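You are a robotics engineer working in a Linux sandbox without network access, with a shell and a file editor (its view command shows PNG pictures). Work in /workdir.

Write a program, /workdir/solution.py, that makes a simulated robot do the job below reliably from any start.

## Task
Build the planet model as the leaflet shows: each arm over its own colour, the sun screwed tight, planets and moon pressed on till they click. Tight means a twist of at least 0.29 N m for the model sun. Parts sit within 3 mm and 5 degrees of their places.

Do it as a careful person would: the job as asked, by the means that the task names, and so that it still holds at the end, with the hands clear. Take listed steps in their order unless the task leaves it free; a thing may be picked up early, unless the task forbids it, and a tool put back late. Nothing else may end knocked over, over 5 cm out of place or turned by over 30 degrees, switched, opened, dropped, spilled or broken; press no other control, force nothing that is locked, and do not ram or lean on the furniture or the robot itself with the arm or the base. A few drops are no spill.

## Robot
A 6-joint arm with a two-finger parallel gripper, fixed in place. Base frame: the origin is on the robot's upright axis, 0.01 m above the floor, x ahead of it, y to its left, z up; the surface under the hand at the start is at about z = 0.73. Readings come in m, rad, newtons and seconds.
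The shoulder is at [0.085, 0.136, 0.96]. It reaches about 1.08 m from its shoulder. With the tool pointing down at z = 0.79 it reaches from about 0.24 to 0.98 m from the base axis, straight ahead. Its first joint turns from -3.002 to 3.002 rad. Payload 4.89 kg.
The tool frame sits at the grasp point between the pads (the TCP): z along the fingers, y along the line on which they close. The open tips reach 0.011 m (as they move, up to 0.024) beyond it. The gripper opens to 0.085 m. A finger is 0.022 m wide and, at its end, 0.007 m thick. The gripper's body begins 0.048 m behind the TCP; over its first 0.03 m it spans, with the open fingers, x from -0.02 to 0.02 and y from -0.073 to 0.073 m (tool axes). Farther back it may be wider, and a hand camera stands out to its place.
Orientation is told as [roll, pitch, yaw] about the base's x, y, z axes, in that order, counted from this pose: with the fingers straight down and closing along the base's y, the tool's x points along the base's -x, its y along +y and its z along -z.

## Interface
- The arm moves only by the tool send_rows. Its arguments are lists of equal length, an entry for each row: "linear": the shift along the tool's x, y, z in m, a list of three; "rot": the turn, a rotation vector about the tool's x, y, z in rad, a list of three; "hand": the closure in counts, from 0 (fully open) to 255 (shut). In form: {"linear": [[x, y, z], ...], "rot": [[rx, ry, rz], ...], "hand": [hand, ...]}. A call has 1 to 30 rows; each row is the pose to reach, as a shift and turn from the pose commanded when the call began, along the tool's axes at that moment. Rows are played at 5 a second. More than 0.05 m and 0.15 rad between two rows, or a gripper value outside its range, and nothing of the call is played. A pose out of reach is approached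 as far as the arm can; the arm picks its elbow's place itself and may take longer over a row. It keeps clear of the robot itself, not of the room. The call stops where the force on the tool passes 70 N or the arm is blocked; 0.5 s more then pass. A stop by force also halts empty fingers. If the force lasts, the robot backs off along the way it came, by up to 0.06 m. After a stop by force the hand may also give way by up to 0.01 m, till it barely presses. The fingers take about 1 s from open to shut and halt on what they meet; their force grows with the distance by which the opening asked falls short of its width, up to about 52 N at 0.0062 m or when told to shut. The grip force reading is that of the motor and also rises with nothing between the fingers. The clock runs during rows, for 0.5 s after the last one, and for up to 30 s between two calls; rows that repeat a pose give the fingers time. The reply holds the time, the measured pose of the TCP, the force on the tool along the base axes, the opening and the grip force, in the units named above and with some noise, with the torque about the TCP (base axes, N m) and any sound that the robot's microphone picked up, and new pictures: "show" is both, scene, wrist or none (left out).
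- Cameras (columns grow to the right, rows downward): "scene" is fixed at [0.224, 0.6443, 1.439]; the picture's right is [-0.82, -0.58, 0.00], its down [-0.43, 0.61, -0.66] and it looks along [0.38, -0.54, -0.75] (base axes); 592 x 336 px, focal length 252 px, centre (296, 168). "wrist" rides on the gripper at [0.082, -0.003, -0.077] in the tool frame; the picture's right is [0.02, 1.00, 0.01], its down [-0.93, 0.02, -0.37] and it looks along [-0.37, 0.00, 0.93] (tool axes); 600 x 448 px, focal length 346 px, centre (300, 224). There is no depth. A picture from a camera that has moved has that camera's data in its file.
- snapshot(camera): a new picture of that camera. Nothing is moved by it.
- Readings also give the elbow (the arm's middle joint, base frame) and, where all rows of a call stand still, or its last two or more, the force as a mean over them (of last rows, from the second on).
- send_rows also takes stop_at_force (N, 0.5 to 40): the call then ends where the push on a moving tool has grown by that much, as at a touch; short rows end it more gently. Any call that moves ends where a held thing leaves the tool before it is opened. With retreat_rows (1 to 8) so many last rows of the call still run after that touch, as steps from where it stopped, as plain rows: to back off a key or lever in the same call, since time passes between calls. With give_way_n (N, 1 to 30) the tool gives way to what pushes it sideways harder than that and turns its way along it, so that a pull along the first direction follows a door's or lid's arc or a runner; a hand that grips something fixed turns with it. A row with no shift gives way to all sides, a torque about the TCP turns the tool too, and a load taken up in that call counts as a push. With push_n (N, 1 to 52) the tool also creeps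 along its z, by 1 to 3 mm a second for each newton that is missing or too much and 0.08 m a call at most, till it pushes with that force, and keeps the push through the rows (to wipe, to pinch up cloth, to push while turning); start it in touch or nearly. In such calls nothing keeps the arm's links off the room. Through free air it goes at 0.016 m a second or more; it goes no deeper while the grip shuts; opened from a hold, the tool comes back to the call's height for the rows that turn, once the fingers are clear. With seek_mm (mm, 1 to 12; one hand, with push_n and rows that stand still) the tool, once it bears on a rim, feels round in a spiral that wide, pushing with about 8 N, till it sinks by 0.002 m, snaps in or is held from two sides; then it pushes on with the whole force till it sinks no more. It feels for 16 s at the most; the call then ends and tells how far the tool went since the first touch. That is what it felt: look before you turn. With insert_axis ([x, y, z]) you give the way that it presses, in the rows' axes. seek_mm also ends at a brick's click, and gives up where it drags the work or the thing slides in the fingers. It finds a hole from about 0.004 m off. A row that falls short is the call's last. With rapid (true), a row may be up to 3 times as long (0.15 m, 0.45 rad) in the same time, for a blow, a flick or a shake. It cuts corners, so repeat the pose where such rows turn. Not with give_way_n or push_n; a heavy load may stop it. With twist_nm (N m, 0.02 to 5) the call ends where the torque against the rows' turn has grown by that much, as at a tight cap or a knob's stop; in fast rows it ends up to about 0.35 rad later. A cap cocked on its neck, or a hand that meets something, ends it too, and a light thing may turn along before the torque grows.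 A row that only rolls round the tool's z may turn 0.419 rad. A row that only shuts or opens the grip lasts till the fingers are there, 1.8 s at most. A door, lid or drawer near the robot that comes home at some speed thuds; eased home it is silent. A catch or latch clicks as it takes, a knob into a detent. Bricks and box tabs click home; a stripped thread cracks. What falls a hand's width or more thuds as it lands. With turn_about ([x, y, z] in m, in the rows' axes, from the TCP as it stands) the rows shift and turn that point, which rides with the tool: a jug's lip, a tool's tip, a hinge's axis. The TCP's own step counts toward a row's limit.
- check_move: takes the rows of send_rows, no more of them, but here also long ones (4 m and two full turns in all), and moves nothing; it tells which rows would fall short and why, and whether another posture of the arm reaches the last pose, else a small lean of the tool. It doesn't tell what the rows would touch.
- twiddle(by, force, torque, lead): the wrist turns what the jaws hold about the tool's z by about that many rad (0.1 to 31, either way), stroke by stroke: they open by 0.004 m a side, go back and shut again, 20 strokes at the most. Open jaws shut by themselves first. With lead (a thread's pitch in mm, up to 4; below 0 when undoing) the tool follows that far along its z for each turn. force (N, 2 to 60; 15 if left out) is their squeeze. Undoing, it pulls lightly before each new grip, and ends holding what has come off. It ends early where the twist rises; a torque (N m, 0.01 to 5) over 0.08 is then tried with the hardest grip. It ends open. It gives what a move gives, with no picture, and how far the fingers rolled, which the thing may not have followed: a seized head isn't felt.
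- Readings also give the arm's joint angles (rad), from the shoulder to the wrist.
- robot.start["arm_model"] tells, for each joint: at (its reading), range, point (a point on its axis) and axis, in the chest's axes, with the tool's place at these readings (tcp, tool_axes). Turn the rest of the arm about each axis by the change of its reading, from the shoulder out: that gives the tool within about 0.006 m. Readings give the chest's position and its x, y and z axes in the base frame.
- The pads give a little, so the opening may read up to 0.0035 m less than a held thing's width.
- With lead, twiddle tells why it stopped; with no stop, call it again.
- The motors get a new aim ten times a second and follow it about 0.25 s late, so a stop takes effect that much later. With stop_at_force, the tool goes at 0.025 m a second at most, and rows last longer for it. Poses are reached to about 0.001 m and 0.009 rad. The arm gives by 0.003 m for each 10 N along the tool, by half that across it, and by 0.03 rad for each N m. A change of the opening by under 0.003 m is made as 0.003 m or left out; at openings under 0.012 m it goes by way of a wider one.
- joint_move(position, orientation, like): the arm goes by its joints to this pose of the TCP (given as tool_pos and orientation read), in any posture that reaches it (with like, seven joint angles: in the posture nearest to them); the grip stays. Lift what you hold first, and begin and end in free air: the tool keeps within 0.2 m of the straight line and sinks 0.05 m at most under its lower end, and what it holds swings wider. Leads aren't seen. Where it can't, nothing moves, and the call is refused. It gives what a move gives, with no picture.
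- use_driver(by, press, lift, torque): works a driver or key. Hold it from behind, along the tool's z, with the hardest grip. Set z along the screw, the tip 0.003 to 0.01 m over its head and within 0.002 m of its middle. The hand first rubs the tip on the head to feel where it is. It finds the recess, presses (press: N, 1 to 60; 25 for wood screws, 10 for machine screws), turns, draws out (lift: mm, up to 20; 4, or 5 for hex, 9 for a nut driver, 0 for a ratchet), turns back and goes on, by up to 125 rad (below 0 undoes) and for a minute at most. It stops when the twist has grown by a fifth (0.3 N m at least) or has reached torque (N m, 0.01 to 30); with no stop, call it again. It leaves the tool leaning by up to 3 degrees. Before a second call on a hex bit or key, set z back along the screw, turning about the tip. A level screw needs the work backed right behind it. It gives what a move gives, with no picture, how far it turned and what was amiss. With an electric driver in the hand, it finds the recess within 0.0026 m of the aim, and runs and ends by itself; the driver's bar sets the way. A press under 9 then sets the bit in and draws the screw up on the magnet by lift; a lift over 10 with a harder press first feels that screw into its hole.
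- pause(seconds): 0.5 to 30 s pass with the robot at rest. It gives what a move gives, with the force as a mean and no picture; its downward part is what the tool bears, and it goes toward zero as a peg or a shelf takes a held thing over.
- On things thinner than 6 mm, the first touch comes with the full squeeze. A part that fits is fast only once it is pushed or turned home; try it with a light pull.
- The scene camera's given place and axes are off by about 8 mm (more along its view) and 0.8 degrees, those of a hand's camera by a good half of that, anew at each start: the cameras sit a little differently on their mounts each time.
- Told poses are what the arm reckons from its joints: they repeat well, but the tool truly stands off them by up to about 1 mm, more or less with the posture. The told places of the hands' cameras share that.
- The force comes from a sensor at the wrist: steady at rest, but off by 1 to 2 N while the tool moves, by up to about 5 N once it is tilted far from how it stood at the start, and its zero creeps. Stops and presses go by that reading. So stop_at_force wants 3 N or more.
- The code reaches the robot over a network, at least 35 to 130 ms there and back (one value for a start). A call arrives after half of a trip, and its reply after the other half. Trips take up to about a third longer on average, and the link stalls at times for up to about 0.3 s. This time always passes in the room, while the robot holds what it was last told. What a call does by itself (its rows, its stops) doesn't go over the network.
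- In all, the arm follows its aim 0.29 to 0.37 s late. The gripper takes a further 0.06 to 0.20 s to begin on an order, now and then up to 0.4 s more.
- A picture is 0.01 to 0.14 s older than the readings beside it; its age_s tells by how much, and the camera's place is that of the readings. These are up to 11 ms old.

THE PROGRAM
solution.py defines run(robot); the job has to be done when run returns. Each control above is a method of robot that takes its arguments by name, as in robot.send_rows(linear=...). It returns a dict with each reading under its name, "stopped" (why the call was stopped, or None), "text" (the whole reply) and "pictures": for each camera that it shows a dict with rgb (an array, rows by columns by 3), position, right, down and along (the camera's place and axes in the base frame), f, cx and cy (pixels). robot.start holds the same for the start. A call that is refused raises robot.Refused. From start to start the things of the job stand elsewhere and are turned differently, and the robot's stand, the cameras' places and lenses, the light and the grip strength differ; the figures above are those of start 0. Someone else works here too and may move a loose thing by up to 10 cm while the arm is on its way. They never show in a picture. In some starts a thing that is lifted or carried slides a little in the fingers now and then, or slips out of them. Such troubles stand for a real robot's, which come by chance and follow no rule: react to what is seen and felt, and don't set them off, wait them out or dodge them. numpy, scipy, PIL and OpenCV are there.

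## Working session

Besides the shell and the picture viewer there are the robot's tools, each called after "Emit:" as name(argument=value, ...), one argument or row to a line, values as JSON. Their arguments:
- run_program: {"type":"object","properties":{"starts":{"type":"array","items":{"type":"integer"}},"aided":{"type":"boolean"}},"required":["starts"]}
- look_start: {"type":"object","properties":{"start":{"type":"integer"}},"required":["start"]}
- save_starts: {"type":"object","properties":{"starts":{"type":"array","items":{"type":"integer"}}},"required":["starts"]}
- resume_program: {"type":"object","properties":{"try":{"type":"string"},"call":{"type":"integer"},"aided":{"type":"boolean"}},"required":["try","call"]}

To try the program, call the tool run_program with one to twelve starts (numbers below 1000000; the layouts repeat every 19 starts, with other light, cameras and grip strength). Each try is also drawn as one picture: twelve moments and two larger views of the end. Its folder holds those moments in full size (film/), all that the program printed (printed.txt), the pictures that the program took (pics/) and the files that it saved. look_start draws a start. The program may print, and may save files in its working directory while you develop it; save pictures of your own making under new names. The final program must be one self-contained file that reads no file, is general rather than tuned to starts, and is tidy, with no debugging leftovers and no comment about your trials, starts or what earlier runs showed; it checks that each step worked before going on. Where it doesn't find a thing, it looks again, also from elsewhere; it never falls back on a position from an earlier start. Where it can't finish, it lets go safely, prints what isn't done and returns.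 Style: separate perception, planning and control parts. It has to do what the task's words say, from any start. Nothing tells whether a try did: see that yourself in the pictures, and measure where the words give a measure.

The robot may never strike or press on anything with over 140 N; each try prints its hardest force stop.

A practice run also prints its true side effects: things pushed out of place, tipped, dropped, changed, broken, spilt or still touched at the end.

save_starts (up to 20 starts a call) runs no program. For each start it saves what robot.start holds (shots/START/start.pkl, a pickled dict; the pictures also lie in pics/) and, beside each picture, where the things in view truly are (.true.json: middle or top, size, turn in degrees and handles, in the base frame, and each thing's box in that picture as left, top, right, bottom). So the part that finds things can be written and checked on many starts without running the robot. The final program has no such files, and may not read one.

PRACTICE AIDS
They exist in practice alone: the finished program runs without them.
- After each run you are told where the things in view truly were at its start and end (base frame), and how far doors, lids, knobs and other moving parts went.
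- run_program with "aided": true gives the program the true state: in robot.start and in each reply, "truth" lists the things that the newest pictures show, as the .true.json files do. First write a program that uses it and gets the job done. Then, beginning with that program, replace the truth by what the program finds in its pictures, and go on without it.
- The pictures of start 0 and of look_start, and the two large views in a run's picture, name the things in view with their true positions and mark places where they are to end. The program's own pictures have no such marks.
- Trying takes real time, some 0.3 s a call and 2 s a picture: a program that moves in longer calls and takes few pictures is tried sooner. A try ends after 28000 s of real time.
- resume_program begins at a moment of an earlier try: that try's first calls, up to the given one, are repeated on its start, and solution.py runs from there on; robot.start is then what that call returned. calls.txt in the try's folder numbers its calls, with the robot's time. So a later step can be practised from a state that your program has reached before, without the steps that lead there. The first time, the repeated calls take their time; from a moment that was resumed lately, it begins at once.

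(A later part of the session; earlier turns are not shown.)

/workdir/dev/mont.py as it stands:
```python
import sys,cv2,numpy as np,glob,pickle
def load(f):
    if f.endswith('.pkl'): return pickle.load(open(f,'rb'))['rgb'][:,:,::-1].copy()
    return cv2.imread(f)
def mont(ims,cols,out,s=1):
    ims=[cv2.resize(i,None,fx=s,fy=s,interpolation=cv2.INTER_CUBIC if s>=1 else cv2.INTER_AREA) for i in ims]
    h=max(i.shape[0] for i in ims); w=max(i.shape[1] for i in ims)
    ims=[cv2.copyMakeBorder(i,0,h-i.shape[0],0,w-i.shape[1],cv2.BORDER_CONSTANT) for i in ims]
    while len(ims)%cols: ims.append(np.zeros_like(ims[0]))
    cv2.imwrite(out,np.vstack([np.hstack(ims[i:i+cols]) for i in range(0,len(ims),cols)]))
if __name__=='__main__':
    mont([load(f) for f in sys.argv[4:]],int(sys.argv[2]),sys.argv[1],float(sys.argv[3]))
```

```bash
cd /workdir && cat src/p5*
```

```text
# ======================================================================================================================
# Planning
# ======================================================================================================================

TOOL_DOWN = np.diag([-1.0, 1.0, -1.0])
HOVER = 0.042
TRAVEL_ROOM = 0.015
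TRAVEL_LEVELS = np.array([0, 0.09, 0.12, 0.16, 0.2, 0.24, 0.3, 0.38])
MAX_LEAN = 0.95
TOPPLED = 1.0
POST_BETWEEN_FINGERS = 0.064
BOX_MARGINS = np.array([0.6, 1, 3, 0.6, 1, 3, 4, 5, 5, 6, 6]) * MM

Posture = namedtuple("Posture", "spin spare body")
# The part's pose in the tool frame, the fingers' gap on it and before, and the side from which the hand comes.
Grasp = namedtuple("Grasp", "held width opening side")
Target = namedtuple("Target", "goals obstacles")


def tool_axes(yaw, pitch=0.0):
    """The tool's axes with the camera looking along the heading yaw; a negative pitch points the fingers that way."""
    return turn(UP * yaw) @ turn([0, pitch, 0]) @ TOOL_DOWN


def lean(axes):
    """The angle between the fingers and straight down."""
    return np.arccos(np.clip(-axes[2, 2], -1, 1))


def tip_reach(opening):
    """How far the finger tips stand beyond the TCP."""
    return np.interp(opening / MM, [0, 18, 25, 35, 52, 68, 85], [23.2, 23.6, 23.3, 22.3, 19.7, 16.4, 10.2]) * MM


def hand_boxes(opening):
    """The hand as boxes (lowest and highest corner) in the tool frame; the first six are the fingers."""
    w, t = opening / 2 / MM, tip_reach(opening) / MM
    finger = [[(-11, w, t - 18), (11, w + 8, t)], [(-14, w, t - 38), (14, w + 17, t - 18)],
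              [(-20, w - 2, -78), (20, max(w + 31, 62), t - 38)]]
    mirrored = [[(a[0], -b[1], a[2]), (b[0], -a[1], b[2])] for a, b in finger]
    body = [[(-20, -40, -78), (20, 40, -48)], [(-45, -45, -240), (45, 45, -78)], [(-58, -17, -118), (-35, 17, -64)],
            [(62, -24, -110), (102, 24, -66)], [(35, -20, -130), (80, 20, -90)]]
    return np.array(finger + mirrored + body) * MM


def box_corners(boxes):
    return boxes[:, list(product((0, 1), repeat=3)), np.arange(3)]


def backed_off(tool, by, side=UP):
    """The tool drawn along its pads toward this side."""
    return tool.shifted(by * unit(side - tool.R[:, 1] * (tool.R[:, 1] @ side)))


def hides(obstacles, eye, point, radius):
    """Whether something stands between the eye and a thing of this radius."""
    sight = np.linspace(point + unit(eye - point) * (radius + 0.012), eye, 25)
    return gap_between(beads(sight, 0.6 * radius), obstacles) < 0


def ranked(options, penalty):
    """Yields (cost, option) pairs by cost plus penalty(option), working out only the penalties that matter."""
    heap = [(cost, k, False, option) for k, (cost, option) in enumerate(options)]
    heapify(heap)
    while heap and heap[0][0] < np.inf:
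        cost, k, complete, option = heappop(heap)
        if complete:
            yield cost, option
        else:
            heappush(heap, (cost + penalty(option), k, True, option))


def tightness(room, wanted):
    """A cost that grows as the room falls short of what is wanted."""
    return np.inf if room < 0 else max(1 - room / wanted, 0)


def rest_attitudes(part, pose):
    """The attitudes to which one move can turn a loose part, the most nearly upright first."""
    back, tilts, sides = swing(pose.R[:, 2], UP), [0.0], []
    if isinstance(part, Ball) and pose.tilt > 0.2:
        tilts += [0.15, *np.arange(part.fallen_tilt, pose.tilt - 0.3, 0.25), pose.tilt]
    elif pose.tilt > TOPPLED:
        tilts += [0.25]
        sides = [turn([roll, 0, 0]) for roll in (-1.4, 1.4)] if isinstance(part, Arm) else [pose.R]
    most = 1.4 if type(part) is Ball else 2 * MAX_LEAN
    return [turn(back - unit(back) * tilt) @ pose.R for tilt in tilts if pose.tilt - tilt < most] + sides


class Kinematics:
    """The arm's geometry, read from the robot's own model."""

    def __init__(self, start):
        model = start["arm_model"]
        points, across, last = np.array(model["point"]), np.array(model["axis"][1]), np.array(model["axis"][6])
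        wrist = points[6] + last * ((points[5] - points[6]) @ last)
        self.base = start["chest position"] + points[0]
        self.side, self.hand = (wrist - points[0]) @ across, norm(model["tcp"] - wrist)
        self.upper, self.fore, self.link = norm(np.cross(np.diff([*points[[1, 3, 4]], wrist], axis=0), across))

    def posture(self, tool):
        """The wrist's unwrapped yaw, the angle left to the nearest joint limit and the lower arm as spheres."""
        x, _, z = tool.R.T
        wrist = tool.p - self.hand * z - self.base
        distance = max(norm(wrist[:2]), self.side)
        pan = bearing(wrist) - np.arcsin(self.side / distance)
        ahead, across, _ = turn(UP * pan).T
        slope = np.arctan2(z @ ahead, z[2]) - np.pi / 2
        link = ahead * np.sin(slope) + UP * np.cos(slope)
        end = wrist - self.link * link - self.side * across
        bend = np.arccos(np.clip((end @ end - self.upper ** 2 - self.fore ** 2) / (2 * self.upper * self.fore), -1, 1))
        roll = np.arctan2(-x @ np.cross(z, link), -x @ link)
        rise = np.arctan2(end[2], end @ ahead) - np.arctan2(np.sin(bend), self.fore / self.upper + np.cos(bend))
        forearm = end - np.outer([0, 0.08, 0.16], ahead * np.cos(rise) + UP * np.sin(rise))
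        spare = min(3.0 - abs(roll), bend - 0.15, 2.65 - bend, (distance - self.side - 0.1) / self.side)
        return Posture(pan - roll, spare, beads(self.base + [wrist, wrist - self.link * link, *forearm], 0.06))

    def within_reach(self, tool):
        """The pose, drawn toward the robot if it is too far away."""
        choices = [tool.shifted(-heading(bearing(tool.p)) * inward) for inward in np.arange(0, 0.2, 0.02)]
        return next((choice for choice in choices if self.posture(choice).spare > 0), tool)

    def glide(self, a, b, step=0.045, angle=0.14):
        """Poses along the straight line from a to b, turning the way that the wrist has room for."""
        ends = []
        for tool in (a, b):
            tilt, spin = swing(-UP, tool.R[:, 2]), self.posture(tool).spin
            ends.append([*tool.p, *tilt, spin + wrap(bearing(-turn(-tilt) @ tool.R[:, 0]) - spin)])
        change = np.subtract(*ends)
        count = int(max(norm(change[:3]) / step, (norm(change[3:6]) + abs(change[6])) / angle)) + 1
        return [Pose(x[:3], turn(x[3:6]) @ tool_axes(x[6])) for x in np.linspace(*ends, count + 1)[1:]]


class Scene:
    """What is known about the work: where the fixtures are, which parts lie loose and which are built in."""

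    def __init__(self):
        self.stand = self.board = self.leaflet = None
        self.sectors, self.loose, self.built = {}, {}, []

    def expect_stand(self, stand):
        """Until the board is seen, takes it to lie under the stand, facing the robot."""
        self.stand, self.board = stand, Pose(stand.p, turn(UP * (bearing(stand.p) - np.pi / 2)))

    def seat(self, part):
        """The part's pose in the finished model."""
        if part in PLANETS:
            arm, pin = PLANETS[part]
            return self.seat(ARMS[arm]) @ Pose(ARMS[arm].pins[pin] + UP * (RISER_TOP + part.foot))
        below = sum(other.height for other in PARTS[:PARTS.index(part)])
        sector = self.sectors.get(part, self.sectors[SQUARE_ARM])
        return self.stand @ Pose(UP * (COLLAR_TOP + below + part.foot), SECTORS[sector])

    def peg(self, part):
        """How far the post or pin reaches above the underside of the seated part."""
        if part in PLANETS:
            return PIN_TOP - RISER_TOP
        return self.stand(UP * (POST_TOP + part.foot))[2] - self.seat(part).p[2]

    def drop(self, part):
        """How far above its seat a part has to be let go, because the post would meet the palm."""
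        return max(self.peg(part) - POST_BETWEEN_FINGERS, 0)

    def model(self, parts, drop=None):
        """These parts on the stand, as spheres, over the heights at which they may hang."""
        if drop is None:
            drop = min(map(self.drop, parts), default=0)
        return np.vstack([beads([], 0)] + [placed(part.body, self.seat(part).shifted(UP * z)) for part in parts
                                           for z in np.linspace(0, drop, int(np.ceil(drop / 0.03)) + 1)])

    def fixtures(self):
        """The stand, pegs and leaflet as spheres; a leaflet that wasn't seen counts as a wall behind the board."""
        leaflets = [self.leaflet] if self.leaflet else [self.board @ Pose([u, 0.2, 0]) for u in (-0.21, 0.21)]
        a, b, c, _ = LEAFLET_CORNERS
        sheet = np.linspace(a, b, 19)[:, None] + np.linspace(0, c - b, 14)
        return np.vstack([placed(STAND_BODY, self.stand), beads(self.board(PEGS - UP * 2 * MM), PEG_RADIUS)]
                         + [beads(leaflet(sheet), 0.018) for leaflet in leaflets])

    def taken(self, *but):
        """The loose parts, as spheres."""
        return np.vstack([beads([], 0)] + [placed(part.body, pose) for part, pose in self.loose.items() if part not in but])

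    def obstacles(self, but=None, drop=None):
        return np.vstack([self.fixtures(), self.taken(but), self.model(self.built, drop)])


class Planner:
    """Chooses routes, viewpoints, grasps and places that the arm reaches without touching anything."""

    def __init__(self, scene, kinematics):
        self.scene, self.kinematics = scene, kinematics
        self.camera = HERE  # the wrist camera's pose in the tool frame

    def room(self, tool, opening, obstacles, floor=0.0):
        """How far the robot stays from the obstacles; negative where it would touch, be too low or not reach."""
        posture, boxes, board = self.kinematics.posture(tool), hand_boxes(opening), self.scene.board
        if posture.spare < 0 or posture.body[:, 2].min() < board.p[2] + floor + 0.08:
            return -1.0
        corners = tool(box_corners(boxes))
        if ((corners[..., 2] - ground(board, corners, 2.5 * MM)).min(1) < floor + BOX_MARGINS).any():
            return -1.0
        near = obstacles[(norm(obstacles[:, :3] - tool(-0.1 * UP)) < 0.19)
                         & (obstacles[:, 2] + obstacles[:, 3] > corners[..., 2].min() - 0.03)]
        points = tool.local(near[:, None, :3])
        gaps = norm(np.maximum(boxes[:, 0] - points, points - boxes[:, 1]).clip(0)) - near[:, 3:] - BOX_MARGINS
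        tall = obstacles[obstacles[:, 2] > posture.body[:, 2].min() - 0.11]
        return min(gaps.min(initial=0.03), gap_between(posture.body, tall))

    def access(self, tool, grasp, obstacles, side=UP):
        """The cost of bringing the open hand to this pose from this side and closing it on the part there."""
        if self.kinematics.posture(tool).spare < 0.08:
            return np.inf
        room = self.room(tool, grasp.width, obstacles)
        for distance in np.linspace(0, HOVER, 4 if side is UP else 8):
            if room >= 0:
                room = min(room, self.room(backed_off(tool, distance, side), grasp.opening, obstacles))
        return tightness(room, 5 * MM)

    def comes_free(self, part, tool, grasp, obstacles):
        """Whether the gripped part can be drawn out the way the hand came, and then lifted."""
        way = [backed_off(tool, distance, grasp.side) for distance in np.linspace(0, HOVER, 7)]
        way += [way[-1].shifted(UP * height) for height in np.arange(0.01, 0.1, 0.01)]
        gaps = [gap_between(placed(part.body, there @ grasp.held), obstacles) for there in way]
        return min(gaps) > min(gaps[0], 0) - 1.5 * MM

    def travel_room(self, tool, opening, load, obstacles):
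        """The room round the hand and its load (spheres in the tool frame), up to as much as travel wants."""
        carried = placed(load, tool)
        lowest = np.min(carried[:, 2] - carried[:, 3], initial=tool(box_corners(hand_boxes(opening)))[..., 2].min())
        tall = obstacles[obstacles[:, 2] + obstacles[:, 3] > lowest - TRAVEL_ROOM]
        height = lowest - self.scene.board.p[2]
        return min(self.room(tool, opening, tall), gap_between(carried, tall), height, TRAVEL_ROOM)

    def route(self, start, goal, opening, load=beads([], 0)):
        """The corners of a low, clear way for the hand and its load, or None."""
        obstacles, board = self.scene.obstacles(), self.scene.board

        def room(tool):
            return self.travel_room(tool, opening, load, obstacles)

        def clear(a, b, wanted):
            way = self.kinematics.glide(a, b, 0.018, 0.08)
            spins = [self.kinematics.posture(tool).spin for tool in way]
            return (abs(np.diff(spins)) < 1).all() and all(room(tool) >= wanted for tool in way)

        def raised(tool, level):
            return self.kinematics.within_reach(tool.shifted(UP * max(level - tool.p[2], 0)))

        if self.kinematics.posture(goal).spare < 0:
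            return None
        for detour, level in product((False, True), board.p[2] + TRAVEL_LEVELS):
            a, b = raised(start, level), raised(goal, level)
            way = self.kinematics.glide(a, b)
            corners = [a, Pose([*board.p[:2], level], way[len(way) // 2].R), b] if detour else [a, b]
            if (all(room(corner) >= TRAVEL_ROOM for corner in corners)
                    and all(clear(*leg, TRAVEL_ROOM) for leg in zip(corners, corners[1:]))
                    and all(clear(end, top, min(room(end) - MM, 3 * MM)) for end, top in ((start, a), (goal, b)))):
                return [c for c in corners if min(norm(c.p - start.p), norm(c.p - goal.p)) > MM] + [goal]
        return None

    def carrying_route(self, start, goal, opening, load):
        """Like route, but keeps the load near the table for as long as the way toward the goal is clear."""
        direct = self.route(start, goal, opening, load)
        if not direct or max(corner.p[2] for corner in direct) < start.p[2] + 0.04:
            return direct
        obstacles, stops = self.scene.obstacles(), []
        for level, axes in product(self.scene.board.p[2] + TRAVEL_LEVELS[:2], (goal.R, start.R)):
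            low = start.shifted(UP * max(level - start.p[2], 0))
            way = self.kinematics.glide(low, Pose([*goal.p[:2], low.p[2]], axes), 0.018, 0.08)
            free = list(takewhile(lambda tool: self.travel_room(tool, opening, load, obstacles) >= TRAVEL_ROOM, way))
            stops += free[:-4:-2]
        for stop in sorted(stops, key=lambda tool: norm(tool.p[:2] - goal.p[:2]) + tool.p[2]):
            legs = [self.route(a, b, opening, load) for a, b in ((start, stop), (stop, goal))]
            if all(legs):
                return legs[0] + legs[1]
        return direct

    def viewpoints(self, tool, opening, point, distance, slant, yaw=None, seen=(), radius=0.0, side=None):
        """Tool poses, the best first, that aim the camera at the point: from that side, or from others than those seen."""
        obstacles, spin, camera = self.scene.obstacles(), self.kinematics.posture(tool).spin, self.camera
        yaw = spin if yaw is None else yaw
        options = []
        for tilt, azimuth in [(0, 0), *product((0.25, 0.5, 0.8, 1.1), yaw + np.arange(12) * np.pi / 6)]:
            look = heading(azimuth) * np.sin(tilt) - UP * np.cos(tilt)
            apart = min([norm(look - unit(point - view.camera.p)) for view in seen], default=2)
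            amiss = max(1.4 * np.sin(slant) + 0.1 - apart, 0) if side is None else norm(look + side) + (apart < 0.2)
            options += [(abs(tilt - slant) + 3 * amiss + 2 * farther + 0.15 * abs(twist),
                         (look, distance * (1 + farther), yaw + twist))
                        for farther, twist in product((0, 0.15, 0.35, 0.6, 1), np.arange(-3, 5) * np.pi / 4)]

        def pose(look, away, facing):
            axes = turn(swing(tool_axes(facing) @ camera.R[:, 2], look)) @ tool_axes(facing)
            return Pose(point - look * away - axes @ camera.p, axes)

        def penalty(option):
            there = pose(*option)
            posture = self.kinematics.posture(there)
            if lean(there.R) > MAX_LEAN or posture.spare < 0.08 or self.room(there, opening, obstacles, 0.045) < 0.02:
                return np.inf
            return 0.1 * abs(posture.spin - spin) + 1.5 * (radius > 0 and hides(obstacles, there(camera.p), point, radius))

        return (pose(*option) for _, option in ranked(options, penalty))

    def mounting(self, part):
        """Where the part is let go on the model, with what stands round that place."""
        seat, drop = self.scene.seat(part), self.scene.drop(part)
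        turns = 1 if isinstance(part, Arm) else 4 if part is SLEEVE else 24
        obstacles = self.scene.obstacles(part, drop)
        return Target([(0.0, seat.shifted(UP * drop).turned(UP * 2 * np.pi * k / turns)) for k in range(turns)],
                      obstacles[norm(obstacles[:, :2] - seat.p[:2]) > part.radius])

    def parking(self, part, axes, near):
        """Free places on the board, clear of the finished model, for the part turned to these axes."""
        scene = self.scene
        obstacles = np.vstack([scene.obstacles(part), scene.model(PARTS)])
        spots = scene.board(level_grid(np.zeros(3), BOARD_HALF - 0.03, 0.012)).reshape(-1, 3)
        free = (norm(spots[:, None, :2] - obstacles[:, :2]) - obstacles[:, 3]).min(1) - part.radius
        inside = (BOARD_HALF - abs(scene.board.local(spots)[:, :2])).min(1)
        costs = (0.5 * norm(spots - near) + 30 * (0.03 - free).clip(0) + 4 * (0.07 - inside).clip(0)
                 + 5 * (abs(norm(spots[:, :2]) - 0.67) - 0.14).clip(0))
        height = max(np.max(part.body[:, 3] - part.body[:, :3] @ axes[2]), part.foot * axes[2, 2]) * scene.stand.scale
        goals = []
        for _ in range(5):
            cost, spot = costs.min(), spots[costs.argmin()]
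            costs[norm(spots - spot) < 0.06] = np.inf
            for k in range(12):
                goal = Pose(spot + UP * height, turn(UP * k * np.pi / 6) @ axes, scene.stand.scale)
                body = placed(part.body, goal)
                if gap_between(body, obstacles) > 0.008 and (ground(scene.board, body[:, :3]) == spot[2]).all():
                    goals.append((cost, goal))
        return Target([(cost - goals[0][0], goal) for cost, goal in goals], scene.obstacles(part))

    def placings(self, grasp, target, spin):
        """(cost, goal) for the goals at which the hand can let go of the part, the best first."""
        def penalty(goal):
            unseen = hides(target.obstacles, (goal @ hold)(self.camera.p) + UP * HOVER, goal.p - UP * 0.01, 0.012)
            return self.access(goal @ hold, grasp, target.obstacles) + 0.4 * unseen

        hold = grasp.held.inverse()
        postures = [self.kinematics.posture(goal @ hold) for _, goal in target.goals]
        return ranked([(cost + 0.03 * abs(posture.spin - spin) + 0.3 * tightness(posture.spare, 0.4), goal)
                       for (cost, goal), posture in zip(target.goals, postures)], penalty)

    def holds(self, part, handle, goal, spin, straight):
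        """(cost, tool pose, width) for the ways to hold a loose part by this handle that also suit the goal's tilt."""
        pose = self.scene.loose[part]
        width, anchor = handle.width * pose.scale, pose(handle.point)
        grips = [(0.06 * k * (k + 1) + 40 * abs(offset), [offset, 0, tip_reach(width) - depth])
                 for k, depth in enumerate(handle.depths) for offset in ([0] if straight else [0, -5.5 * MM, 5.5 * MM])]
        for yaw, pitch in handle.angles:
            axes = (np.eye(3) if type(part) is Ball else pose.R) @ tool_axes(yaw, pitch)
            leans = np.array([lean(axes), lean(goal.R @ pose.R.T @ axes)])
            if leans.max() < MAX_LEAN and not (straight and pitch):
                posture = self.kinematics.posture(Pose(anchor - axes @ grips[0][1], axes))
                cost = (0.3 * leans.sum() + 0.5 * leans @ leans + 2 * abs(axes[:, 1] @ pose.R[:, 2])
                        + 0.03 * abs(posture.spin - spin) + 0.3 * tightness(posture.spare, 0.4))
                yield from ((cost + extra, Pose(anchor - axes @ point, axes), width) for extra, point in grips)

    def grasp(self, part, target, spin, also=beads([], 0), straight=False):
        """The best way to take the loose part so that it can be put at the target, or None."""
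        pose = self.scene.loose[part]
        others = np.vstack([self.scene.obstacles(part), also])
        others = others[norm(others[:, :3] - pose.p) < 0.45]
        options = []
        for handle in part.handles[:None if pose.tilt > TOPPLED else 1]:
            beyond = norm(part.body[:, :2] - handle.point[:2]) + part.body[:, 3] > 0.51 * handle.width
            obstacles = np.vstack([others, placed(part.body[beyond], pose)])
            for cost, tool, width in self.holds(part, handle, target.goals[0][1], spin, straight):
                sides = [UP] + [-tool.R[:, 2] * [1, 1, steep] for steep in (1, 0.1) if tool.R[2, 2] > -0.9]
                options += [(cost + 0.2 * (spare < 0.01) + 0.6 * k, (tool, width, width + spare, side, obstacles))
                            for spare in (0.012, 0.007) for k, side in enumerate(sides)]

        def penalty(option):
            tool, *rest, obstacles = option
            grasp = Grasp(tool.inverse() @ pose, *rest)
            taking = self.access(tool, grasp, obstacles, grasp.side)
            if taking == np.inf or not self.comes_free(part, tool, grasp, others):
                return np.inf
            return taking + next(self.placings(grasp, target, self.kinematics.posture(tool).spin), [np.inf])[0]

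        return next((Grasp(tool.inverse() @ pose, *rest) for _, (tool, *rest, _) in ranked(options, penalty)), None)

    def rehousing(self, part, spin):
        """A grasp and a target that put the part in a free place, as nearly upright as the hand can turn it."""
        pose = self.scene.loose[part]
        for axes in rest_attitudes(part, pose):
            target = self.parking(part, axes, pose.p)
            grasp = target.goals and self.grasp(part, target, spin)
            if grasp:
                return grasp, target
        return None

    def in_the_way(self, part):
        """Whether the growing model would hit or cover the loose part before its turn comes."""
        flat = [1, 1, 0, 1]
        coming = self.scene.model(PARTS[:PARTS.index(part)])
        gap = gap_between(placed(part.body, self.scene.loose[part]) * flat, coming * flat)
        return gap < 0.008 or (gap < 0.05 and not self.grasp(part, self.mounting(part), 0.0, coming))
```

```bash
cd /workdir && cat src/p6*
```

```text
# ======================================================================================================================
# Control
# ======================================================================================================================

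BOARD_LEVEL = 0.745
# Views of the stand: the camera's distance, the hand's yaw from the stand's bearing, its pitch and a step to the side.
CALIBRATION_VIEWS = [(0.42, 0, 0.35, 0), (0.32, 0, 0.3, -0.16), (0.28, -1.5, -0.4, 0), (0.31, -2.6, 0.3, 0),
                     (0.32, 0, 0.3, 0.16), (0.28, 1.5, -0.4, 0), (0.31, 2.6, 0.3, 0)]
# Close views of each kind of part: their number, distance and slant.
CLOSE_VIEWS = {Arm: (2, 0.2, 0.8), Sleeve: (2, 0.2, 0.8), RingedBall: (3, 0.18, 0.8), Ball: (3, 0.16, 1.1)}


class Setback(Exception):
    """A step didn't work; the job looks again and takes it up anew."""


class Hand:
    """Moves the arm and the fingers, and keeps their latest readings."""

    def __init__(self, robot, planner):
        self.robot, self.planner = robot, planner
        self.closure = 0
        self.part = self.grasp = None
        self.read(robot.start)
        self.aim = self.tool

    def read(self, reply):
        self.reply, self.opening = reply, reply["grip_width"]
        self.tool = Pose(reply["tool_pos"], Rotation.from_euler("xyz", reply["orientation"]).as_matrix() @ TOOL_DOWN)
        self.roll = reply["joint angles"][-1]
        self.spin = reply["joint angles"][0] - self.roll

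    def send(self, steps, **options):
        """Plays poses given in the frame of the commanded pose, the aim. Returns whether something stopped them."""
        shifts, turns = [step.p.tolist() for step in steps], [turn_vector(step.R).tolist() for step in steps]
        self.read(self.robot.send_rows(linear=shifts, rot=turns, hand=[self.closure] * len(steps), **options))
        self.aim = self.aim @ Pose(shifts[-1], turn(turns[-1]))
        if norm(self.aim.p - self.tool.p) > MM:
            self.aim.p = self.tool.p
        if norm(turn_vector(self.aim.R.T @ self.tool.R)) > 0.01:
            self.aim.R = self.tool.R
        if self.part and not self.is_full():
            self.let_go()
            raise Setback("it slipped out of the fingers")
        return bool(self.reply["stopped"])

    @property
    def load(self):
        """The pose of the part in the hand."""
        return self.tool @ self.grasp.held

    @load.setter
    def load(self, pose):
        self.grasp = self.grasp._replace(held=self.tool.inverse() @ pose)

    def is_full(self):
        return abs(self.opening - self.grasp.width) < 3 * MM

    def heard_click(self):
        return any(sound in told for told in self.reply["text"].splitlines() if told.startswith("heard")
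                   for sound in ("snap", "click"))

    def move(self, goal, step=0.045, **options):
        """Goes straight to the goal. Returns whether something stopped the hand."""
        for _ in range(10):
            way = self.planner.kinematics.glide(self.aim, goal, step)
            if self.send([self.aim.inverse() @ pose for pose in way[:30]], **options):
                return True
            if len(way) <= 30:
                break
        return False

    def travel(self, goal):
        """Goes to the goal by a clear route. Returns False, without moving, if there is none."""
        if self.part:
            route = self.planner.carrying_route(self.tool, goal, self.opening, placed(self.part.body, self.grasp.held))
        else:
            route = self.planner.route(self.tool, goal, self.opening)
        for corner in route or []:
            if self.move(corner) or norm(self.tool.p - corner.p) > 0.012:
                raise Setback("the arm stopped on its way")
        return route is not None

    def rise(self, by=HOVER, side=UP):
        self.move(backed_off(self.tool, by, side), 0.012)

    def set_fingers(self, opening):
        self.closure = int(np.interp(opening / MM, [0, 9, 13.3, 18.3, 25.4, 35.1, 52.3, 68.3, 85],
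                                     [255, 230, 215, 200, 180, 150, 100, 50, 0]))
        self.send([HERE] * 2)

    def let_go(self):
        self.part = None
        self.set_fingers(self.grasp.opening)

    def twist(self, angle, step, advance=0.0, **options):
        """Rolls the tool about its own axis. Returns whether something stopped it."""
        count = int(abs(angle) / step) + 1
        return self.send([Pose(UP * advance * k / count, turn(UP * angle * k / count)) for k in range(1, count + 1)],
                         **options)

    def picture(self):
        self.send([HERE] * 2, show="wrist")
        return self.reply["pictures"]["wrist"]


class Scout:
    """Takes the wrist camera where it is needed and keeps the scene up to date."""

    def __init__(self, hand, start):
        self.hand, self.planner, self.scene = hand, hand.planner, hand.planner.scene
        self.first_views = [View(start["pictures"][camera]) for camera in ("scene", "wrist")]
        self.camera = self.planner.camera = hand.tool.inverse() @ self.first_views[1].told
        self.mount, self.white = HERE, None
        self.false_leads, self.doubted = [], HERE

    def view(self):
        picture = self.hand.picture()
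        return self.balanced(View(picture, self.mount, self.hand.tool(box_corners(hand_boxes(self.hand.opening)[:6]))))

    def balanced(self, view):
        white = board_white(view, self.scene.board)
        view.white = self.white = self.white if white is None else white
        return view

    def look_at(self, point, distance, slant, **wishes):
        """A view of the point, or None if the camera can't get there."""
        hand = self.hand
        choices = self.planner.viewpoints(hand.tool, hand.opening, point, distance, slant, **wishes)
        return self.view() if any(map(hand.travel, islice(choices, 10))) else None

    def look_around(self, point, count, distance, slant, radius=0.0):
        """Views of a thing of this radius, each from another side."""
        views = []
        for _ in range(count):
            views += filter(None, [self.look_at(point, distance, slant, seen=views, radius=radius)])
        return views

    def stand_guesses(self):
        """Places at which to look for the stand: where the first pictures show it, then all along the table."""
        spots = [spot_stand(view, np.array([0.55, 0, BOARD_LEVEL]), (0.6, 1.0), 0.004) for view in self.first_views]
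        return ([pose for _, pose in sorted(spots, key=lambda s: -s[0]) if pose and 0.35 < norm(pose.p[:2]) < 0.95]
                + [Pose(0.65 * heading(angle) + UP * BOARD_LEVEL) for angle in (0, 0.5, 1, -0.5, -1)])

    def circle_stand(self, guess):
        """Views of the stand from all sides, each with the pose at which it shows the stand."""
        views, sightings = [], []
        for distance, facing, pitch, aside in CALIBRATION_VIEWS:
            self.scene.expect_stand(sightings[0] if sightings else guess)
            stand = self.scene.stand
            axes = tool_axes(bearing(stand.p) + facing, pitch)
            eye = stand.p + UP * STAND_TOP + axes @ (aside * self.camera.R[:, 0] - distance * self.camera.R[:, 2])
            tool = self.planner.kinematics.within_reach(Pose(eye - axes @ self.camera.p, axes))
            view = self.hand.travel(tool) and self.view()
            sighting = view and sight_stand(view, stand)
            if sighting:
                views.append(view)
                sightings.append(sighting)
            elif not sightings:
                break
        return views, sightings

    def find_fixtures(self):
        """Finds the stand and the board, and calibrates the camera on the way. Returns the views taken."""
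        for guess in self.stand_guesses():
            views, sightings = self.circle_stand(guess)
            if len(views) >= 5:
                stand, mount, agreement = calibrate(views, sightings)
                if agreement > 0.8:
                    self.mount, self.planner.camera, self.scene.stand = mount, self.camera @ mount, stand
                    self.scene.board = find_board(views + self.first_views[:1], stand)
                    return [self.balanced(view) for view in views]
        raise Setback("the stand is nowhere to be seen")

    def sweep(self, distance, slant):
        """Views that cover the board and the table round it."""
        board = self.scene.board
        columns = np.linspace(-0.46, 0.46, round(1.7 / distance))
        spots = board([(u, v, 0) for k, u in enumerate(columns) for v in (-0.16, 0.02, 0.2)[::(-1) ** k]])
        return list(filter(None, [self.look_at(spot, distance, slant, yaw=board.yaw + np.pi / 2) for spot in spots]))

    def survey(self):
        scene = self.scene
        self.hand.set_fingers(0)
        views = self.find_fixtures()
        scene.sectors = read_sectors(views, scene.stand)
        views += self.sweep(0.28, 0.0)
        scene.board = refine_board(scene.board, views)
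        scene.leaflet = find_leaflet(views, scene.board)
        for _ in range(2):
            self.find_missing(views)
        self.search(*PARTS)

    def find_missing(self, views, skipped=(), **hints):
        scene = self.scene
        missing = [part for part in PARTS if part not in scene.loose and part not in scene.built]
        taken = np.vstack([scene.obstacles(drop=0), beads(skipped, 0.005)])
        scene.loose.update(locate(missing, views, scene.board, taken, **hints))

    def search(self, *parts):
        """Looks over the whole table, closer each time, until these parts show."""
        scene = self.scene
        for distance, slant in ((0.28, 0.25), (0.22, 0.5)):
            if any(part not in scene.loose for part in parts):
                views = self.sweep(distance, slant) + self.look_around(scene.stand.p, 4, distance, 0.8)
                known, scene.loose = scene.loose, {}
                self.find_missing(views, self.false_leads, guesses=known.items())
                scene.loose = {**known, **scene.loose}

    def refresh(self, part, views, centre):
        """Finds the part, and those of its neighbours that these views show, anew."""
        loose = self.scene.loose
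        shown = [other for other, pose in loose.items() if other is part
                 or (norm(pose.p[:2] - centre[:2]) < 0.1 and len(views_of(other, pose, views)) > 1)]
        self.find_missing(views, centre=centre, reach=0.15, guesses=[(other, loose.pop(other)) for other in shown])

    def inspect(self, part):
        """Looks closely at a loose part, makes sure that it is this one and returns its pose."""
        scene = self.scene
        for _ in range(4):
            self.search(part)
            if part not in scene.loose:
                self.false_leads.clear()
                raise Setback("it is nowhere to be seen")
            centre = scene.loose[part](UP * part.face)
            views = self.look_around(centre, *CLOSE_VIEWS[type(part)], part.radius)
            if isinstance(part, Arm):
                views += self.look_at_pins(part, views)
            self.refresh(part, views, centre)
            if part not in scene.loose:
                self.false_leads.append(centre)
            elif norm(scene.loose[part].p[:2] - centre[:2]) < 0.025 and self.identify(part, views):
                self.false_leads.clear()
                if type(part) is Ball:
                    self.orient(part, views)
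                elif type(part) is RingedBall:
                    scene.loose[part] = orient_ring(part, scene.loose[part], views)
                return scene.loose[part]
        raise Setback("it isn't where it seemed to be")

    def look_at_pins(self, arm, views):
        """As many further views as it takes to see a loose arm's pins; twice if it has toppled."""
        pose, more = self.scene.loose[arm], []
        showing = [view for view in views if view.shows(arm.risers, pose).all()]
        for _ in range(1 + (pose.tilt > TOPPLED) - len(showing)):
            more += filter(None, [self.look_at(pose(0.8 * arm.pins[0]), 0.2, 0.6, seen=showing + more)])
        return more

    def identify(self, part, views):
        """Whether these close views show the part itself. If they show a similar one, the two are swapped."""
        scene, pose = self.scene, self.scene.loose[part]
        alike = [other for other in PARTS if type(other) is type(part) and other not in [part, *scene.built]
                 and abs(other.radius / part.radius - 1) < 0.25]
        winner = best_match([part, *alike], pose, views)
        if winner in scene.loose:
            scene.loose[part] = scene.loose[winner]
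        else:
            del scene.loose[part]
        scene.loose[winner] = pose
        return winner is part

    def orient(self, ball, views):
        """Finds out which way the ball's neck points, from more sides if that isn't plain."""
        board, pose = self.scene.board, self.scene.loose[ball]
        for remaining in range(4, -1, -1):
            pose, doubt = orient_ball(ball, fit(ball.outline, pose, views, slack(0.003, 0.003))[0], views, board)
            if doubt is None or not remaining:
                break
            views += filter(None, [self.look_at(pose.p, 0.15, 1.1, seen=views, radius=ball.radius, side=doubt)])
        self.scene.loose[ball] = pose

    def last_look(self, part):
        """The part's pose just before the grip. A doubt is dropped once the part is found again in the same place."""
        pose = self.scene.loose[part]
        found = confirm(part, pose, self.view())
        if found is None and norm(pose.p - self.doubted.p) > 2 * MM:
            self.doubted = pose
            raise Setback("it has been moved")
        return found or pose

    def see_load(self, carried):
        """Measures how the part sits between the fingers. Returns the view."""
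        hand, view = self.hand, self.view()
        hand.load = measure_held(hand.part, hand.load, hand.tool, view, carried)
        return view

    def follow_stand(self, view):
        """Measures the stand again in this view. Returns whether it was seen where it was."""
        stand = track_stand(self.scene.stand, view)
        self.scene.stand = stand or self.scene.stand
        return stand is not None

    def refind_stand(self):
        """Looks for the stand from above, in case it was moved."""
        scene, views = self.scene, []
        for slant in (0.0, 0.4, 0.4):
            view = self.look_at(scene.stand.p, 0.38, slant, seen=views)
            if view is None or self.follow_stand(view):
                return
            views.append(view)
            scene.stand = recover_stand(scene.stand, scene.sectors, view) or scene.stand

    def check_mounted(self, part):
        """Counts the part as built if a close look shows it in its place on the model. Returns whether it does."""
        scene, views = self.scene, []
        scene.built.append(part)
        shown = False
        try:
            while len(views) < 3 and not shown:
                middle = scene.seat(part)(0.7 * part.pins[0] if isinstance(part, Arm) else np.zeros(3))
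                view = self.look_at(middle, 0.24, 0.5, seen=views, radius=part.radius)
                if not view:
                    break
                views.append(view)
                if not self.follow_stand(view):
                    self.refind_stand()
                shown = shows_mounted(part, scene.seat(part), scene.drop(part), view)
        finally:
            if not shown:
                scene.built.remove(part)
        return shown

    def find_caught(self, part):
        """The pose of a part that has slipped on to the post or on to its pin, or None if it isn't there."""
        seat, peg = self.scene.seat(part), self.scene.peg(part)
        self.scene.loose[part] = seat.shifted(UP * peg)
        views = self.look_around(seat.p + UP * peg * 0.7, 3, 0.22, 0.8, part.radius)
        del self.scene.loose[part]
        return locate_on_peg(part, seat, peg, views) if views else None
```

```bash
cd /workdir && cat src/p7*; cat dev/lib.py dev/pr.sh dev/lg.sh
```

```text
# ======================================================================================================================
# The job
# ======================================================================================================================

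ATTEMPTS = 6
TIGHT, TIGHTENING = 0.29, 0.39
THREAD_PITCH = 1.0 * MM
WRIST_SWING = 2.9
ARM_GIVE = 0.3 * MM
FEELING_OFFSETS = np.vstack([np.zeros(3), circle(np.zeros(3), 0.9 * MM, 6)[:, :3], circle(np.zeros(3), 1.8 * MM, 10)[:, :3]])


class Builder:
    """Takes the leaflet's steps in order, checks each one and takes it up again after a setback."""

    def __init__(self, robot):
        self.scene = Scene()
        self.planner = Planner(self.scene, Kinematics(robot.start))
        self.hand = Hand(robot, self.planner)
        self.scout = Scout(self.hand, robot.start)
        self.planned = self.origin = None  # of the part in the hand: the grasp as planned, and where it lay
        self.fastened = set()

    def build(self):
        if not self.persist("survey", self.scout.survey):
            return
        for part in PARTS:
            self.make_room()
            if not self.persist(part.name, self.install, part) and part not in PLANETS:
                return

    def persist(self, subject, step, *arguments):
        """Takes a step until it works. Returns whether it did."""
        for _ in range(ATTEMPTS):
            try:
                self.free_hand()
                step(*arguments)
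                return True
            except Setback as setback:
                print(f"{subject}: {setback}")
        return False

    def make_room(self):
        for part in PARTS:
            if part in self.scene.loose and self.planner.in_the_way(part):
                self.persist(part.name, self.clear_away, part)

    def clear_away(self, part):
        self.scout.inspect(part)
        self.rehouse(part)

    def install(self, part):
        lost = part not in self.scene.loose
        if lost and (isinstance(part, Sleeve) or part in self.fastened) and self.scout.check_mounted(part):
            return
        if not lost or part in self.fastened or not self.unhook(part):
            self.fetch(part)
        if part is SUN:
            self.screw_on()
        elif part in PLANETS:
            self.press_on(part)
        else:
            self.slide_on(part)
        if not self.scout.check_mounted(part):
            raise Setback("it doesn't show in its place")

    def unhook(self, part):
        """Picks the part up if it hangs loosely on the post or on its pin. Returns whether it did."""
        scene, pose = self.scene, self.scout.find_caught(part)
        if pose is None:
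            return False
        scene.loose[part] = pose
        try:
            if not self.pick_to_mount(part):
                raise Setback("it is caught where the hand can't get at it")
        finally:
            scene.loose.pop(part, None)
        self.hand.rise(max(scene.seat(part).p[2] + scene.peg(part) + 0.02 - self.hand.load.p[2], 0))
        return True

    def fetch(self, part):
        """Picks the part up, first standing it upright or moving it if need be."""
        for _ in range(6):
            pose = self.scout.inspect(part)
            if (isinstance(part, Sleeve) or pose.tilt < 0.1) and self.pick_to_mount(part):
                return
            self.rehouse(part)
        raise Setback("it can't be stood where the hand can take it")

    def pick_to_mount(self, part):
        """Picks the part up in a way that fits the model. Returns False, without moving, if there is none."""
        grasp = self.planner.grasp(part, self.planner.mounting(part), self.hand.spin, straight=part is SUN)
        if grasp:
            self.pick(part, grasp)
        return grasp is not None

    def rehouse(self, part):
        """Moves the part to a free place or, if the fingers can't get at it, a part that lies next to it."""
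        loose = self.scene.loose
        gaps = {other: gap_between(placed(part.body, loose[part]), placed(other.body, pose)) for other, pose in loose.items()}
        for other in sorted((other for other in gaps if gaps[other] < 0.025), key=gaps.get):
            plan = self.planner.rehousing(other, self.hand.spin)
            if plan:
                self.pick(other, plan[0])
                return self.set_down(plan[1])
        raise Setback("the hand can't get at it")

    def pick(self, part, grasp):
        hand, loose = self.hand, self.scene.loose
        hand.grasp = self.planned = grasp
        hand.set_fingers(grasp.opening)
        if not hand.travel(backed_off(loose[part] @ grasp.held.inverse(), HOVER, grasp.side)):
            raise Setback("there is no clear way to it")
        pose = loose[part] = self.origin = self.scout.last_look(part)
        tool = pose @ grasp.held.inverse()
        hand.move(tool, 0.005, stop_at_force=5)
        if norm(hand.tool.p - tool.p) > 2.5 * MM:
            hand.rise(side=grasp.side)
            raise Setback("the fingers met something on the way down")
        hand.set_fingers(0)
        if not hand.is_full():
            hand.let_go()
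            hand.rise(side=grasp.side)
            raise Setback("the fingers didn't close on it")
        hand.part, hand.load = part, loose.pop(part).shifted(tool.R[:, 1] * tool.local(hand.tool.p)[1])
        self.scout.see_load(carried=False)
        hand.rise(side=grasp.side)

    def hover(self, target, height):
        """Carries the part to this height over the target and sees how it sits. Returns the goal and the view."""
        hand = self.hand
        for _, goal in islice(self.planner.placings(self.planned, target, hand.spin), 5):
            if hand.travel(goal.shifted(UP * height) @ hand.grasp.held.inverse()):
                return goal, self.scout.see_load(carried=True)
        raise Setback("there is no clear way to its place")

    def lower(self, goal, height, force, step, **options):
        """Brings the part straight down to the goal from this height. Returns how far above the goal it ends."""
        hand = self.hand
        tool = goal @ hand.grasp.held.inverse()
        hand.move(tool.shifted(UP * height), 0.012)
        hand.move(tool.shifted(-UP * 2 * MM), step, stop_at_force=force, **options)
        return hand.load.p[2] - goal.p[2]

    def set_down(self, target):
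        hand, part = self.hand, self.hand.part
        goal, _ = self.hover(target, HOVER)
        self.lower(goal, 0.006, 3, 0.0015)
        self.scene.loose[part] = hand.load
        hand.let_go()
        hand.rise()

    def free_hand(self):
        """After a setback, sets down what is still in the hand and checks that the stand is where it was."""
        part = self.hand.part
        if part:
            axes = self.origin.R if isinstance(part, Ball) or self.origin.tilt > TOPPLED else np.eye(3)
            target = self.planner.parking(part, axes, self.hand.tool.p)
            self.set_down(target._replace(goals=target.goals + [(10.0, self.origin)]))
            self.scout.refind_stand()

    def slide_on(self, part):
        """Threads an arm or the sleeve on to the post."""
        hand, scene = self.hand, self.scene
        target, stand = self.planner.mounting(part), scene.stand
        post = scene.peg(part) - scene.drop(part)
        goal, view = self.hover(target, post + 0.022)
        if not self.scout.follow_stand(view):
            raise Setback("the stand has been moved")
        short = self.lower(scene.stand @ stand.inverse() @ goal, post + 0.004, 20, 0.005, give_way_n=2)
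        if short > 3 * MM:
            hand.rise(post + 0.022 - short)
            raise Setback("it doesn't go down the post")
        hand.let_go()
        hand.rise(post + 0.022)

    def feel_for_hole(self, goal, peg):
        """Lowers a ball's hole over a peg of this length, feeling round where it comes down on its rim."""
        for offset in FEELING_OFFSETS:
            if self.lower(goal.shifted(offset), peg + 2.5 * MM, 4, 0.001) < peg - 2 * MM:
                return
        self.hand.rise()
        raise Setback("its hole doesn't find the pin")

    def press_on(self, planet):
        hand, scene = self.hand, self.scene
        arm, pin = ARMS[PLANETS[planet][0]], PLANETS[planet][1]
        goal, view = self.hover(self.planner.mounting(planet), HOVER)
        followed = self.scout.follow_stand(view)
        top = measure_pin(arm, pin, scene.seat(arm), view)
        if top is None and not followed:
            raise Setback("its pin isn't where it was")
        goal = Pose(scene.seat(planet).p if top is None else top + UP * planet.foot * goal.scale, goal.R, goal.scale)
        self.feel_for_hole(goal, scene.peg(planet))
        for force in (6, 9, 12, 16, 22, 30, 40):
            short = hand.load.p[2] - goal.p[2]
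            if hand.heard_click() or short < -3 * MM - ARM_GIVE * force / 2 or (force > 12 and short > 2 * MM):
                break
            hand.move(hand.tool.shifted(-UP * (short + 1.5 * MM + ARM_GIVE * force)), 0.001, stop_at_force=force)
        if not hand.heard_click():
            hand.rise()
            raise Setback("it doesn't click")
        self.fastened.add(planet)
        hand.let_go()
        hand.rise()

    def screw_on(self):
        hand, scene = self.hand, self.scene
        goal, view = self.hover(self.planner.mounting(SUN), HOVER)
        if not self.scout.follow_stand(view):
            raise Setback("the stand has been moved")
        hand.twist(-WRIST_SWING - hand.roll, 0.41)
        seat = scene.seat(SUN)
        self.feel_for_hole(Pose(seat.p, hand.load.R, seat.scale), scene.peg(SUN))
        for _ in range(12):
            stroke = WRIST_SWING - hand.roll
            if hand.twist(stroke, 0.2, THREAD_PITCH * stroke / (2 * np.pi), twist_nm=0.08):
                break
            self.regrip(-WRIST_SWING)
        twist = self.tighten()
        self.fastened.add(SUN)
        hand.let_go()
        hand.rise()
        if twist < TIGHT:
            print(f"The sun isn't tight: the twist reached {twist:.2f} N m.")

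    def regrip(self, roll):
        """Takes a new grip with the wrist at this roll. Returns the torque reading of the free hand."""
        hand = self.hand
        hand.let_go()
        hand.twist(roll - hand.roll, 0.41)
        rest = hand.reply["ft_torque"][2]
        hand.set_fingers(0)
        return rest

    def tighten(self):
        """Twists in small steps, bearing down so that the stand doesn't turn along. Returns the twist reached."""
        hand, reached = self.hand, 0.0
        for push in (6, 12):
            rest, peaks = self.regrip(-1.0), [-1.0] * 4 + [0.0]
            while len(peaks) < 25 and peaks[-5] + 0.015 < peaks[-1] < TIGHTENING:
                hand.twist(0.05, 0.03, push_n=push)
                peaks.append(max(peaks[-1], hand.reply["ft_torque"][2] - rest))
            reached = max(reached, peaks[-1])
            if reached > TIGHT + 0.05:
                break
        return reached

    def withdraw(self):
        """Leaves the hand empty and well clear of the model."""
        hand = self.hand
        try:
            self.free_hand()
        except Setback:
            hand.move(hand.tool.shifted(UP * (self.scene.board.p[2] - hand.tool.p[2])), 0.005, stop_at_force=4)
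            hand.let_go()
        hand.travel(Pose(0.55 * heading(bearing(hand.tool.p)) + UP * (BOARD_LEVEL + 0.33), tool_axes(hand.spin)))


def run(robot):
    builder = Builder(robot)
    for stage in (builder.build, builder.withdraw):
        try:
            stage()
        except (Setback, robot.Refused) as trouble:
            print(f"Stopped: {trouble}")
    missing = [part.name for part in PARTS if part not in builder.scene.built]
    print(f"Not fitted: {', '.join(missing)}." if missing else "The model is built.")
import pickle,glob,json,time,sys,os
for f in sorted(glob.glob('/workdir/src/p*.py')): exec(compile(open(f).read(),f,'exec'))
np.set_printoptions(precision=4,suppress=True,linewidth=200)
from mont import mont
def loadv(f,mount=Pose([0,0,0])):
    c=pickle.load(open(f,'rb'))
    v=View(c,mount,Pose(c['p'],c['R'])(box_corners(hand_boxes(c['w'])[:6]))); v.c=c; v.file=f
    return v
def truth(run):
    T={}
    for f in sorted(glob.glob(run+'/v*.pkl'))[::-1]:
        for t in pickle.load(open(f,'rb'))['truth'] or []:
            if 'size' in t: T[(t['name'],t['size'][0])]=t
    return list(T.values())
def tget(T,n): return ([t for t in T if n in t['name']]+[None])[0]
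def calib(run):
    V=[loadv(f) for f in sorted(glob.glob(run+'/*_cal.pkl'))]
    t=tget(V[0].c['truth'],'stand')
    g=Pose([*t['centre'][:2],.745]); S=[]
    for v in V:
        s=sight_stand(v,g); S.append(s); g=s or g
    ok=[i for i,s in enumerate(S) if s]
    st,mount,ag=calibrate([V[i] for i in ok],[S[i] for i in ok])
    return [V[i] for i in ok],st,mount,ag
def u8(im): return (np.nan_to_num(im)[...,::-1].clip(0,1)*255).astype('u1')
def data():
    for run,d in pickle.load(open('/workdir/tmp/data.pkl','rb')).items():
        yield run,Pose(**d['st']),Pose(**d['m']),Pose(**d['b']),d['T']
def facing(v,c,half,n):
    d=unit(c-v.camera.p); r=unit(np.cross(d,UP)); dn=np.cross(d,r)
    g=np.linspace(-half,half,n); X,Y=np.meshgrid(g,g)
    uv=v.project(c+X[...,None]*r+Y[...,None]*dn).astype('f4')
    return cv2.remap(v.c['rgb'][:,:,::-1].copy(),uv,None,cv2.INTER_CUBIC)
def label(im,s,y=12): cv2.putText(im,s,(2,y),0,.4,(255,0,255),1); return im
def true_poses(T,scale):
    out={}
    for t in T:
        n=t['name'].split()[-1]; c=np.array(t['centre'])
        if n=='arm':
            k=min(ARMS,key=lambda a:abs((a.pins[0,0]+.0192)*scale-t['size'][0])); y=np.radians(t['yaw'])
            p=c-heading(y)*((k.pins[0,0]+.0192)/2-.0144)*scale+(heading(y+np.pi/2)*.012*scale if len(k.pins)>1 else 0)-UP*.0141*scale
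            P=Pose(p,turn(UP*y),scale)
        else:
            k=[k for k in PARTS if k.name.lower()==n]
            if not k: continue
            k=k[0]
            P=Pose(c-UP*.00875*scale if n=='sleeve' else c+UP*(-.0007 if n=='sun' else .001)*np.cos(np.radians(t['tilt'])),turn(UP*np.radians(t['yaw'])),scale)
        P.t=t; out[k]=P
    return out
import warnings; warnings.simplefilter('ignore')
def views(run,pat,m,b):
    V=[loadv(f,m) for f in sorted(glob.glob(run+'/'+pat))]; w=np.ones(3,'f4')*.7
    for v in V:
        x=board_white(v,b); v.white=w=w if x is None else x
    return V
def draw(im,v,k,P,col=(255,0,255),z=1):
    for u in v.project(P(k.outline(P.local(v.camera.p))[:,:3])):
        if np.abs(u).max()<2000: cv2.circle(im,tuple(np.round((u+.5)*z-.5).astype(int).tolist()),0 if z==1 else 1,col,-1)
    return im
def part(n): return [p for p in PARTS if p.name==n][0]
_VC={}; _PF={}
def picfile(run,call):
    if run not in _PF:
        calls=[int(l.split()[0]) for l in open(run+'/log.txt') if "'show'" in l]
        files=sorted(glob.glob(run+'/pics/*_wrist.png'),key=lambda f:int(os.path.basename(f).split('_')[0]))
        _PF[run]=dict(zip(calls,files[max(len(files)-len(calls),1):]))
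    return _PF[run][call]
def pic(run,call,hid=(),cam=None,white=None,told=None,f=None):
    key=(run,call)
    if key not in _VC:
        if len(_VC)>150: _VC.clear()
        rgb=cv2.imread(picfile(run,call))[:,:,::-1].copy(); T=Pose(*told[1:])
        c=dict(rgb=rgb,f=f,cx=rgb.shape[1]/2,cy=rgb.shape[0]/2,position=T.p,right=T.R[:,0],down=T.R[:,1],along=T.R[:,2])
        v=View(c,T.inverse()@Pose(*cam[1:]),hid); v.c=c; v.call=call; _VC[key]=v
    v=_VC[key]; v.camera=Pose(*cam[1:]); v.white=white
    return v
def cook(x,run):
    if not isinstance(x,tuple): return x
    if x[0]=='Pose': return Pose(*x[1:])
    if x[0]=='Part': return part(x[1])
    if x[0]=='View': return pic(run,*x[1:])
    if x[0]=='dict': return {cook(k,run):cook(v,run) for k,v in x[1]}
    return [cook(v,run) for v in x[1]]
def events(run,*names,call=None,who=None):
    if not os.path.exists(run+'/events.pkl'): return
    f=open(run+'/events.pkl','rb')
    while True:
        try: n,c,a,r,T=pickle.load(f)
        except EOFError: return
        if n in names and call in (None,c) and (who is None or any(isinstance(x,tuple) and x[0]=='Part' and x[1] in who for x in a[1])): yield n,c,cook(a,run),cook(r,run),T
def R(p): return sorted(glob.glob('/workdir/runs/'+p),key=lambda r:(r.split('_start')[0],int(r.split('start')[1])))
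def tru(T,k,s=1):
    for (n,size),(c,t) in T.items():
        n=n.split()[-1]
        if n==k.name.lower() or (n=='arm' and isinstance(k,Arm) and abs((k.pins[0,0]+.0192)*s-size)<.005): return t
def crop(v,p,half=50,z=3,marks=()):
    im=cv2.resize(v.c['rgb'][:,:,::-1],None,fx=z,fy=z,interpolation=cv2.INTER_CUBIC)
    for (k,P),col in zip(marks,[(255,0,255),(0,255,0),(0,0,255)]*9):
        if P is not None: draw(im,v,k,P,col,z)
    u=np.clip(v.project(p),0,v.image.shape[1::-1]).astype(int); h=half*z
    return cv2.copyMakeBorder(im,h,h,h,h,0)[u[1]*z:u[1]*z+2*h,u[0]*z:u[0]*z+2*h].copy()
def state(run,call):
    f=open(run+'/states.pkl','rb'); best=None
    while True:
        try: x=pickle.load(f)
        except EOFError: break
        if x[0]<=call: best=x
    st=cook(best[2],run); sc=Scene(); sc.__dict__.update(st['scene']); kin=Kinematics.__new__(Kinematics); kin.__dict__.update(st['kin'])
    pl=Planner(sc,kin); pl.camera=st['camera']@st['mount']; return sc,pl
def fp(x): return x and '<%.1f %.1f %.1f y%.1f t%.1f>' % (*x.p * 1000, np.degrees(x.yaw), np.degrees(x.tilt))
def balls():
    for run,c,n,P,V,b,t in pickle.load(open('/workdir/tmp/balls.pkl','rb')):
        W=[]
        for d in V:
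            v=View.__new__(View); v.__dict__.update(d); v.camera=Pose(**d['camera']); W.append(v)
        yield run,c,part(n),Pose(**P),W,Pose(**b),t
def body_at(k,P): return placed(k.body,P)
#!/bin/bash
for r in /workdir/runs/$1; do echo "== $(basename $r) $(tail -1 $r/log.txt | cut -c1-12)"; grep -h "PRINT\|DROP\|tighten\|Error" $r/log.txt | cut -c1-110 | awk '{c=$1; $1="";$2=""; sub("PRINT ",""); if($0==p){n++}else{if(NR>1)printf "%s; ",(n>1?" x" n:""); printf "%s%s",c,$0;n=1}; p=$0} END{print (n>1?" x" n:"")}' | sed 's/  / /g'; done
#!/bin/bash
# lg.sh RUN FROM TO [width]
grep -v "route\|refresh (\|locate ((" /workdir/runs/$1/log.txt | awk -v a=$2 -v b=$3 '$1>=a && $1<=b' | sed 's/stopped in row \([0-9]*\): \(.\{28\}\)[^[]*\[.stopped[^,]*/STOP\1 \2 /; s/stop_at_force/saf/' | cut -c1-${4:-200}
```

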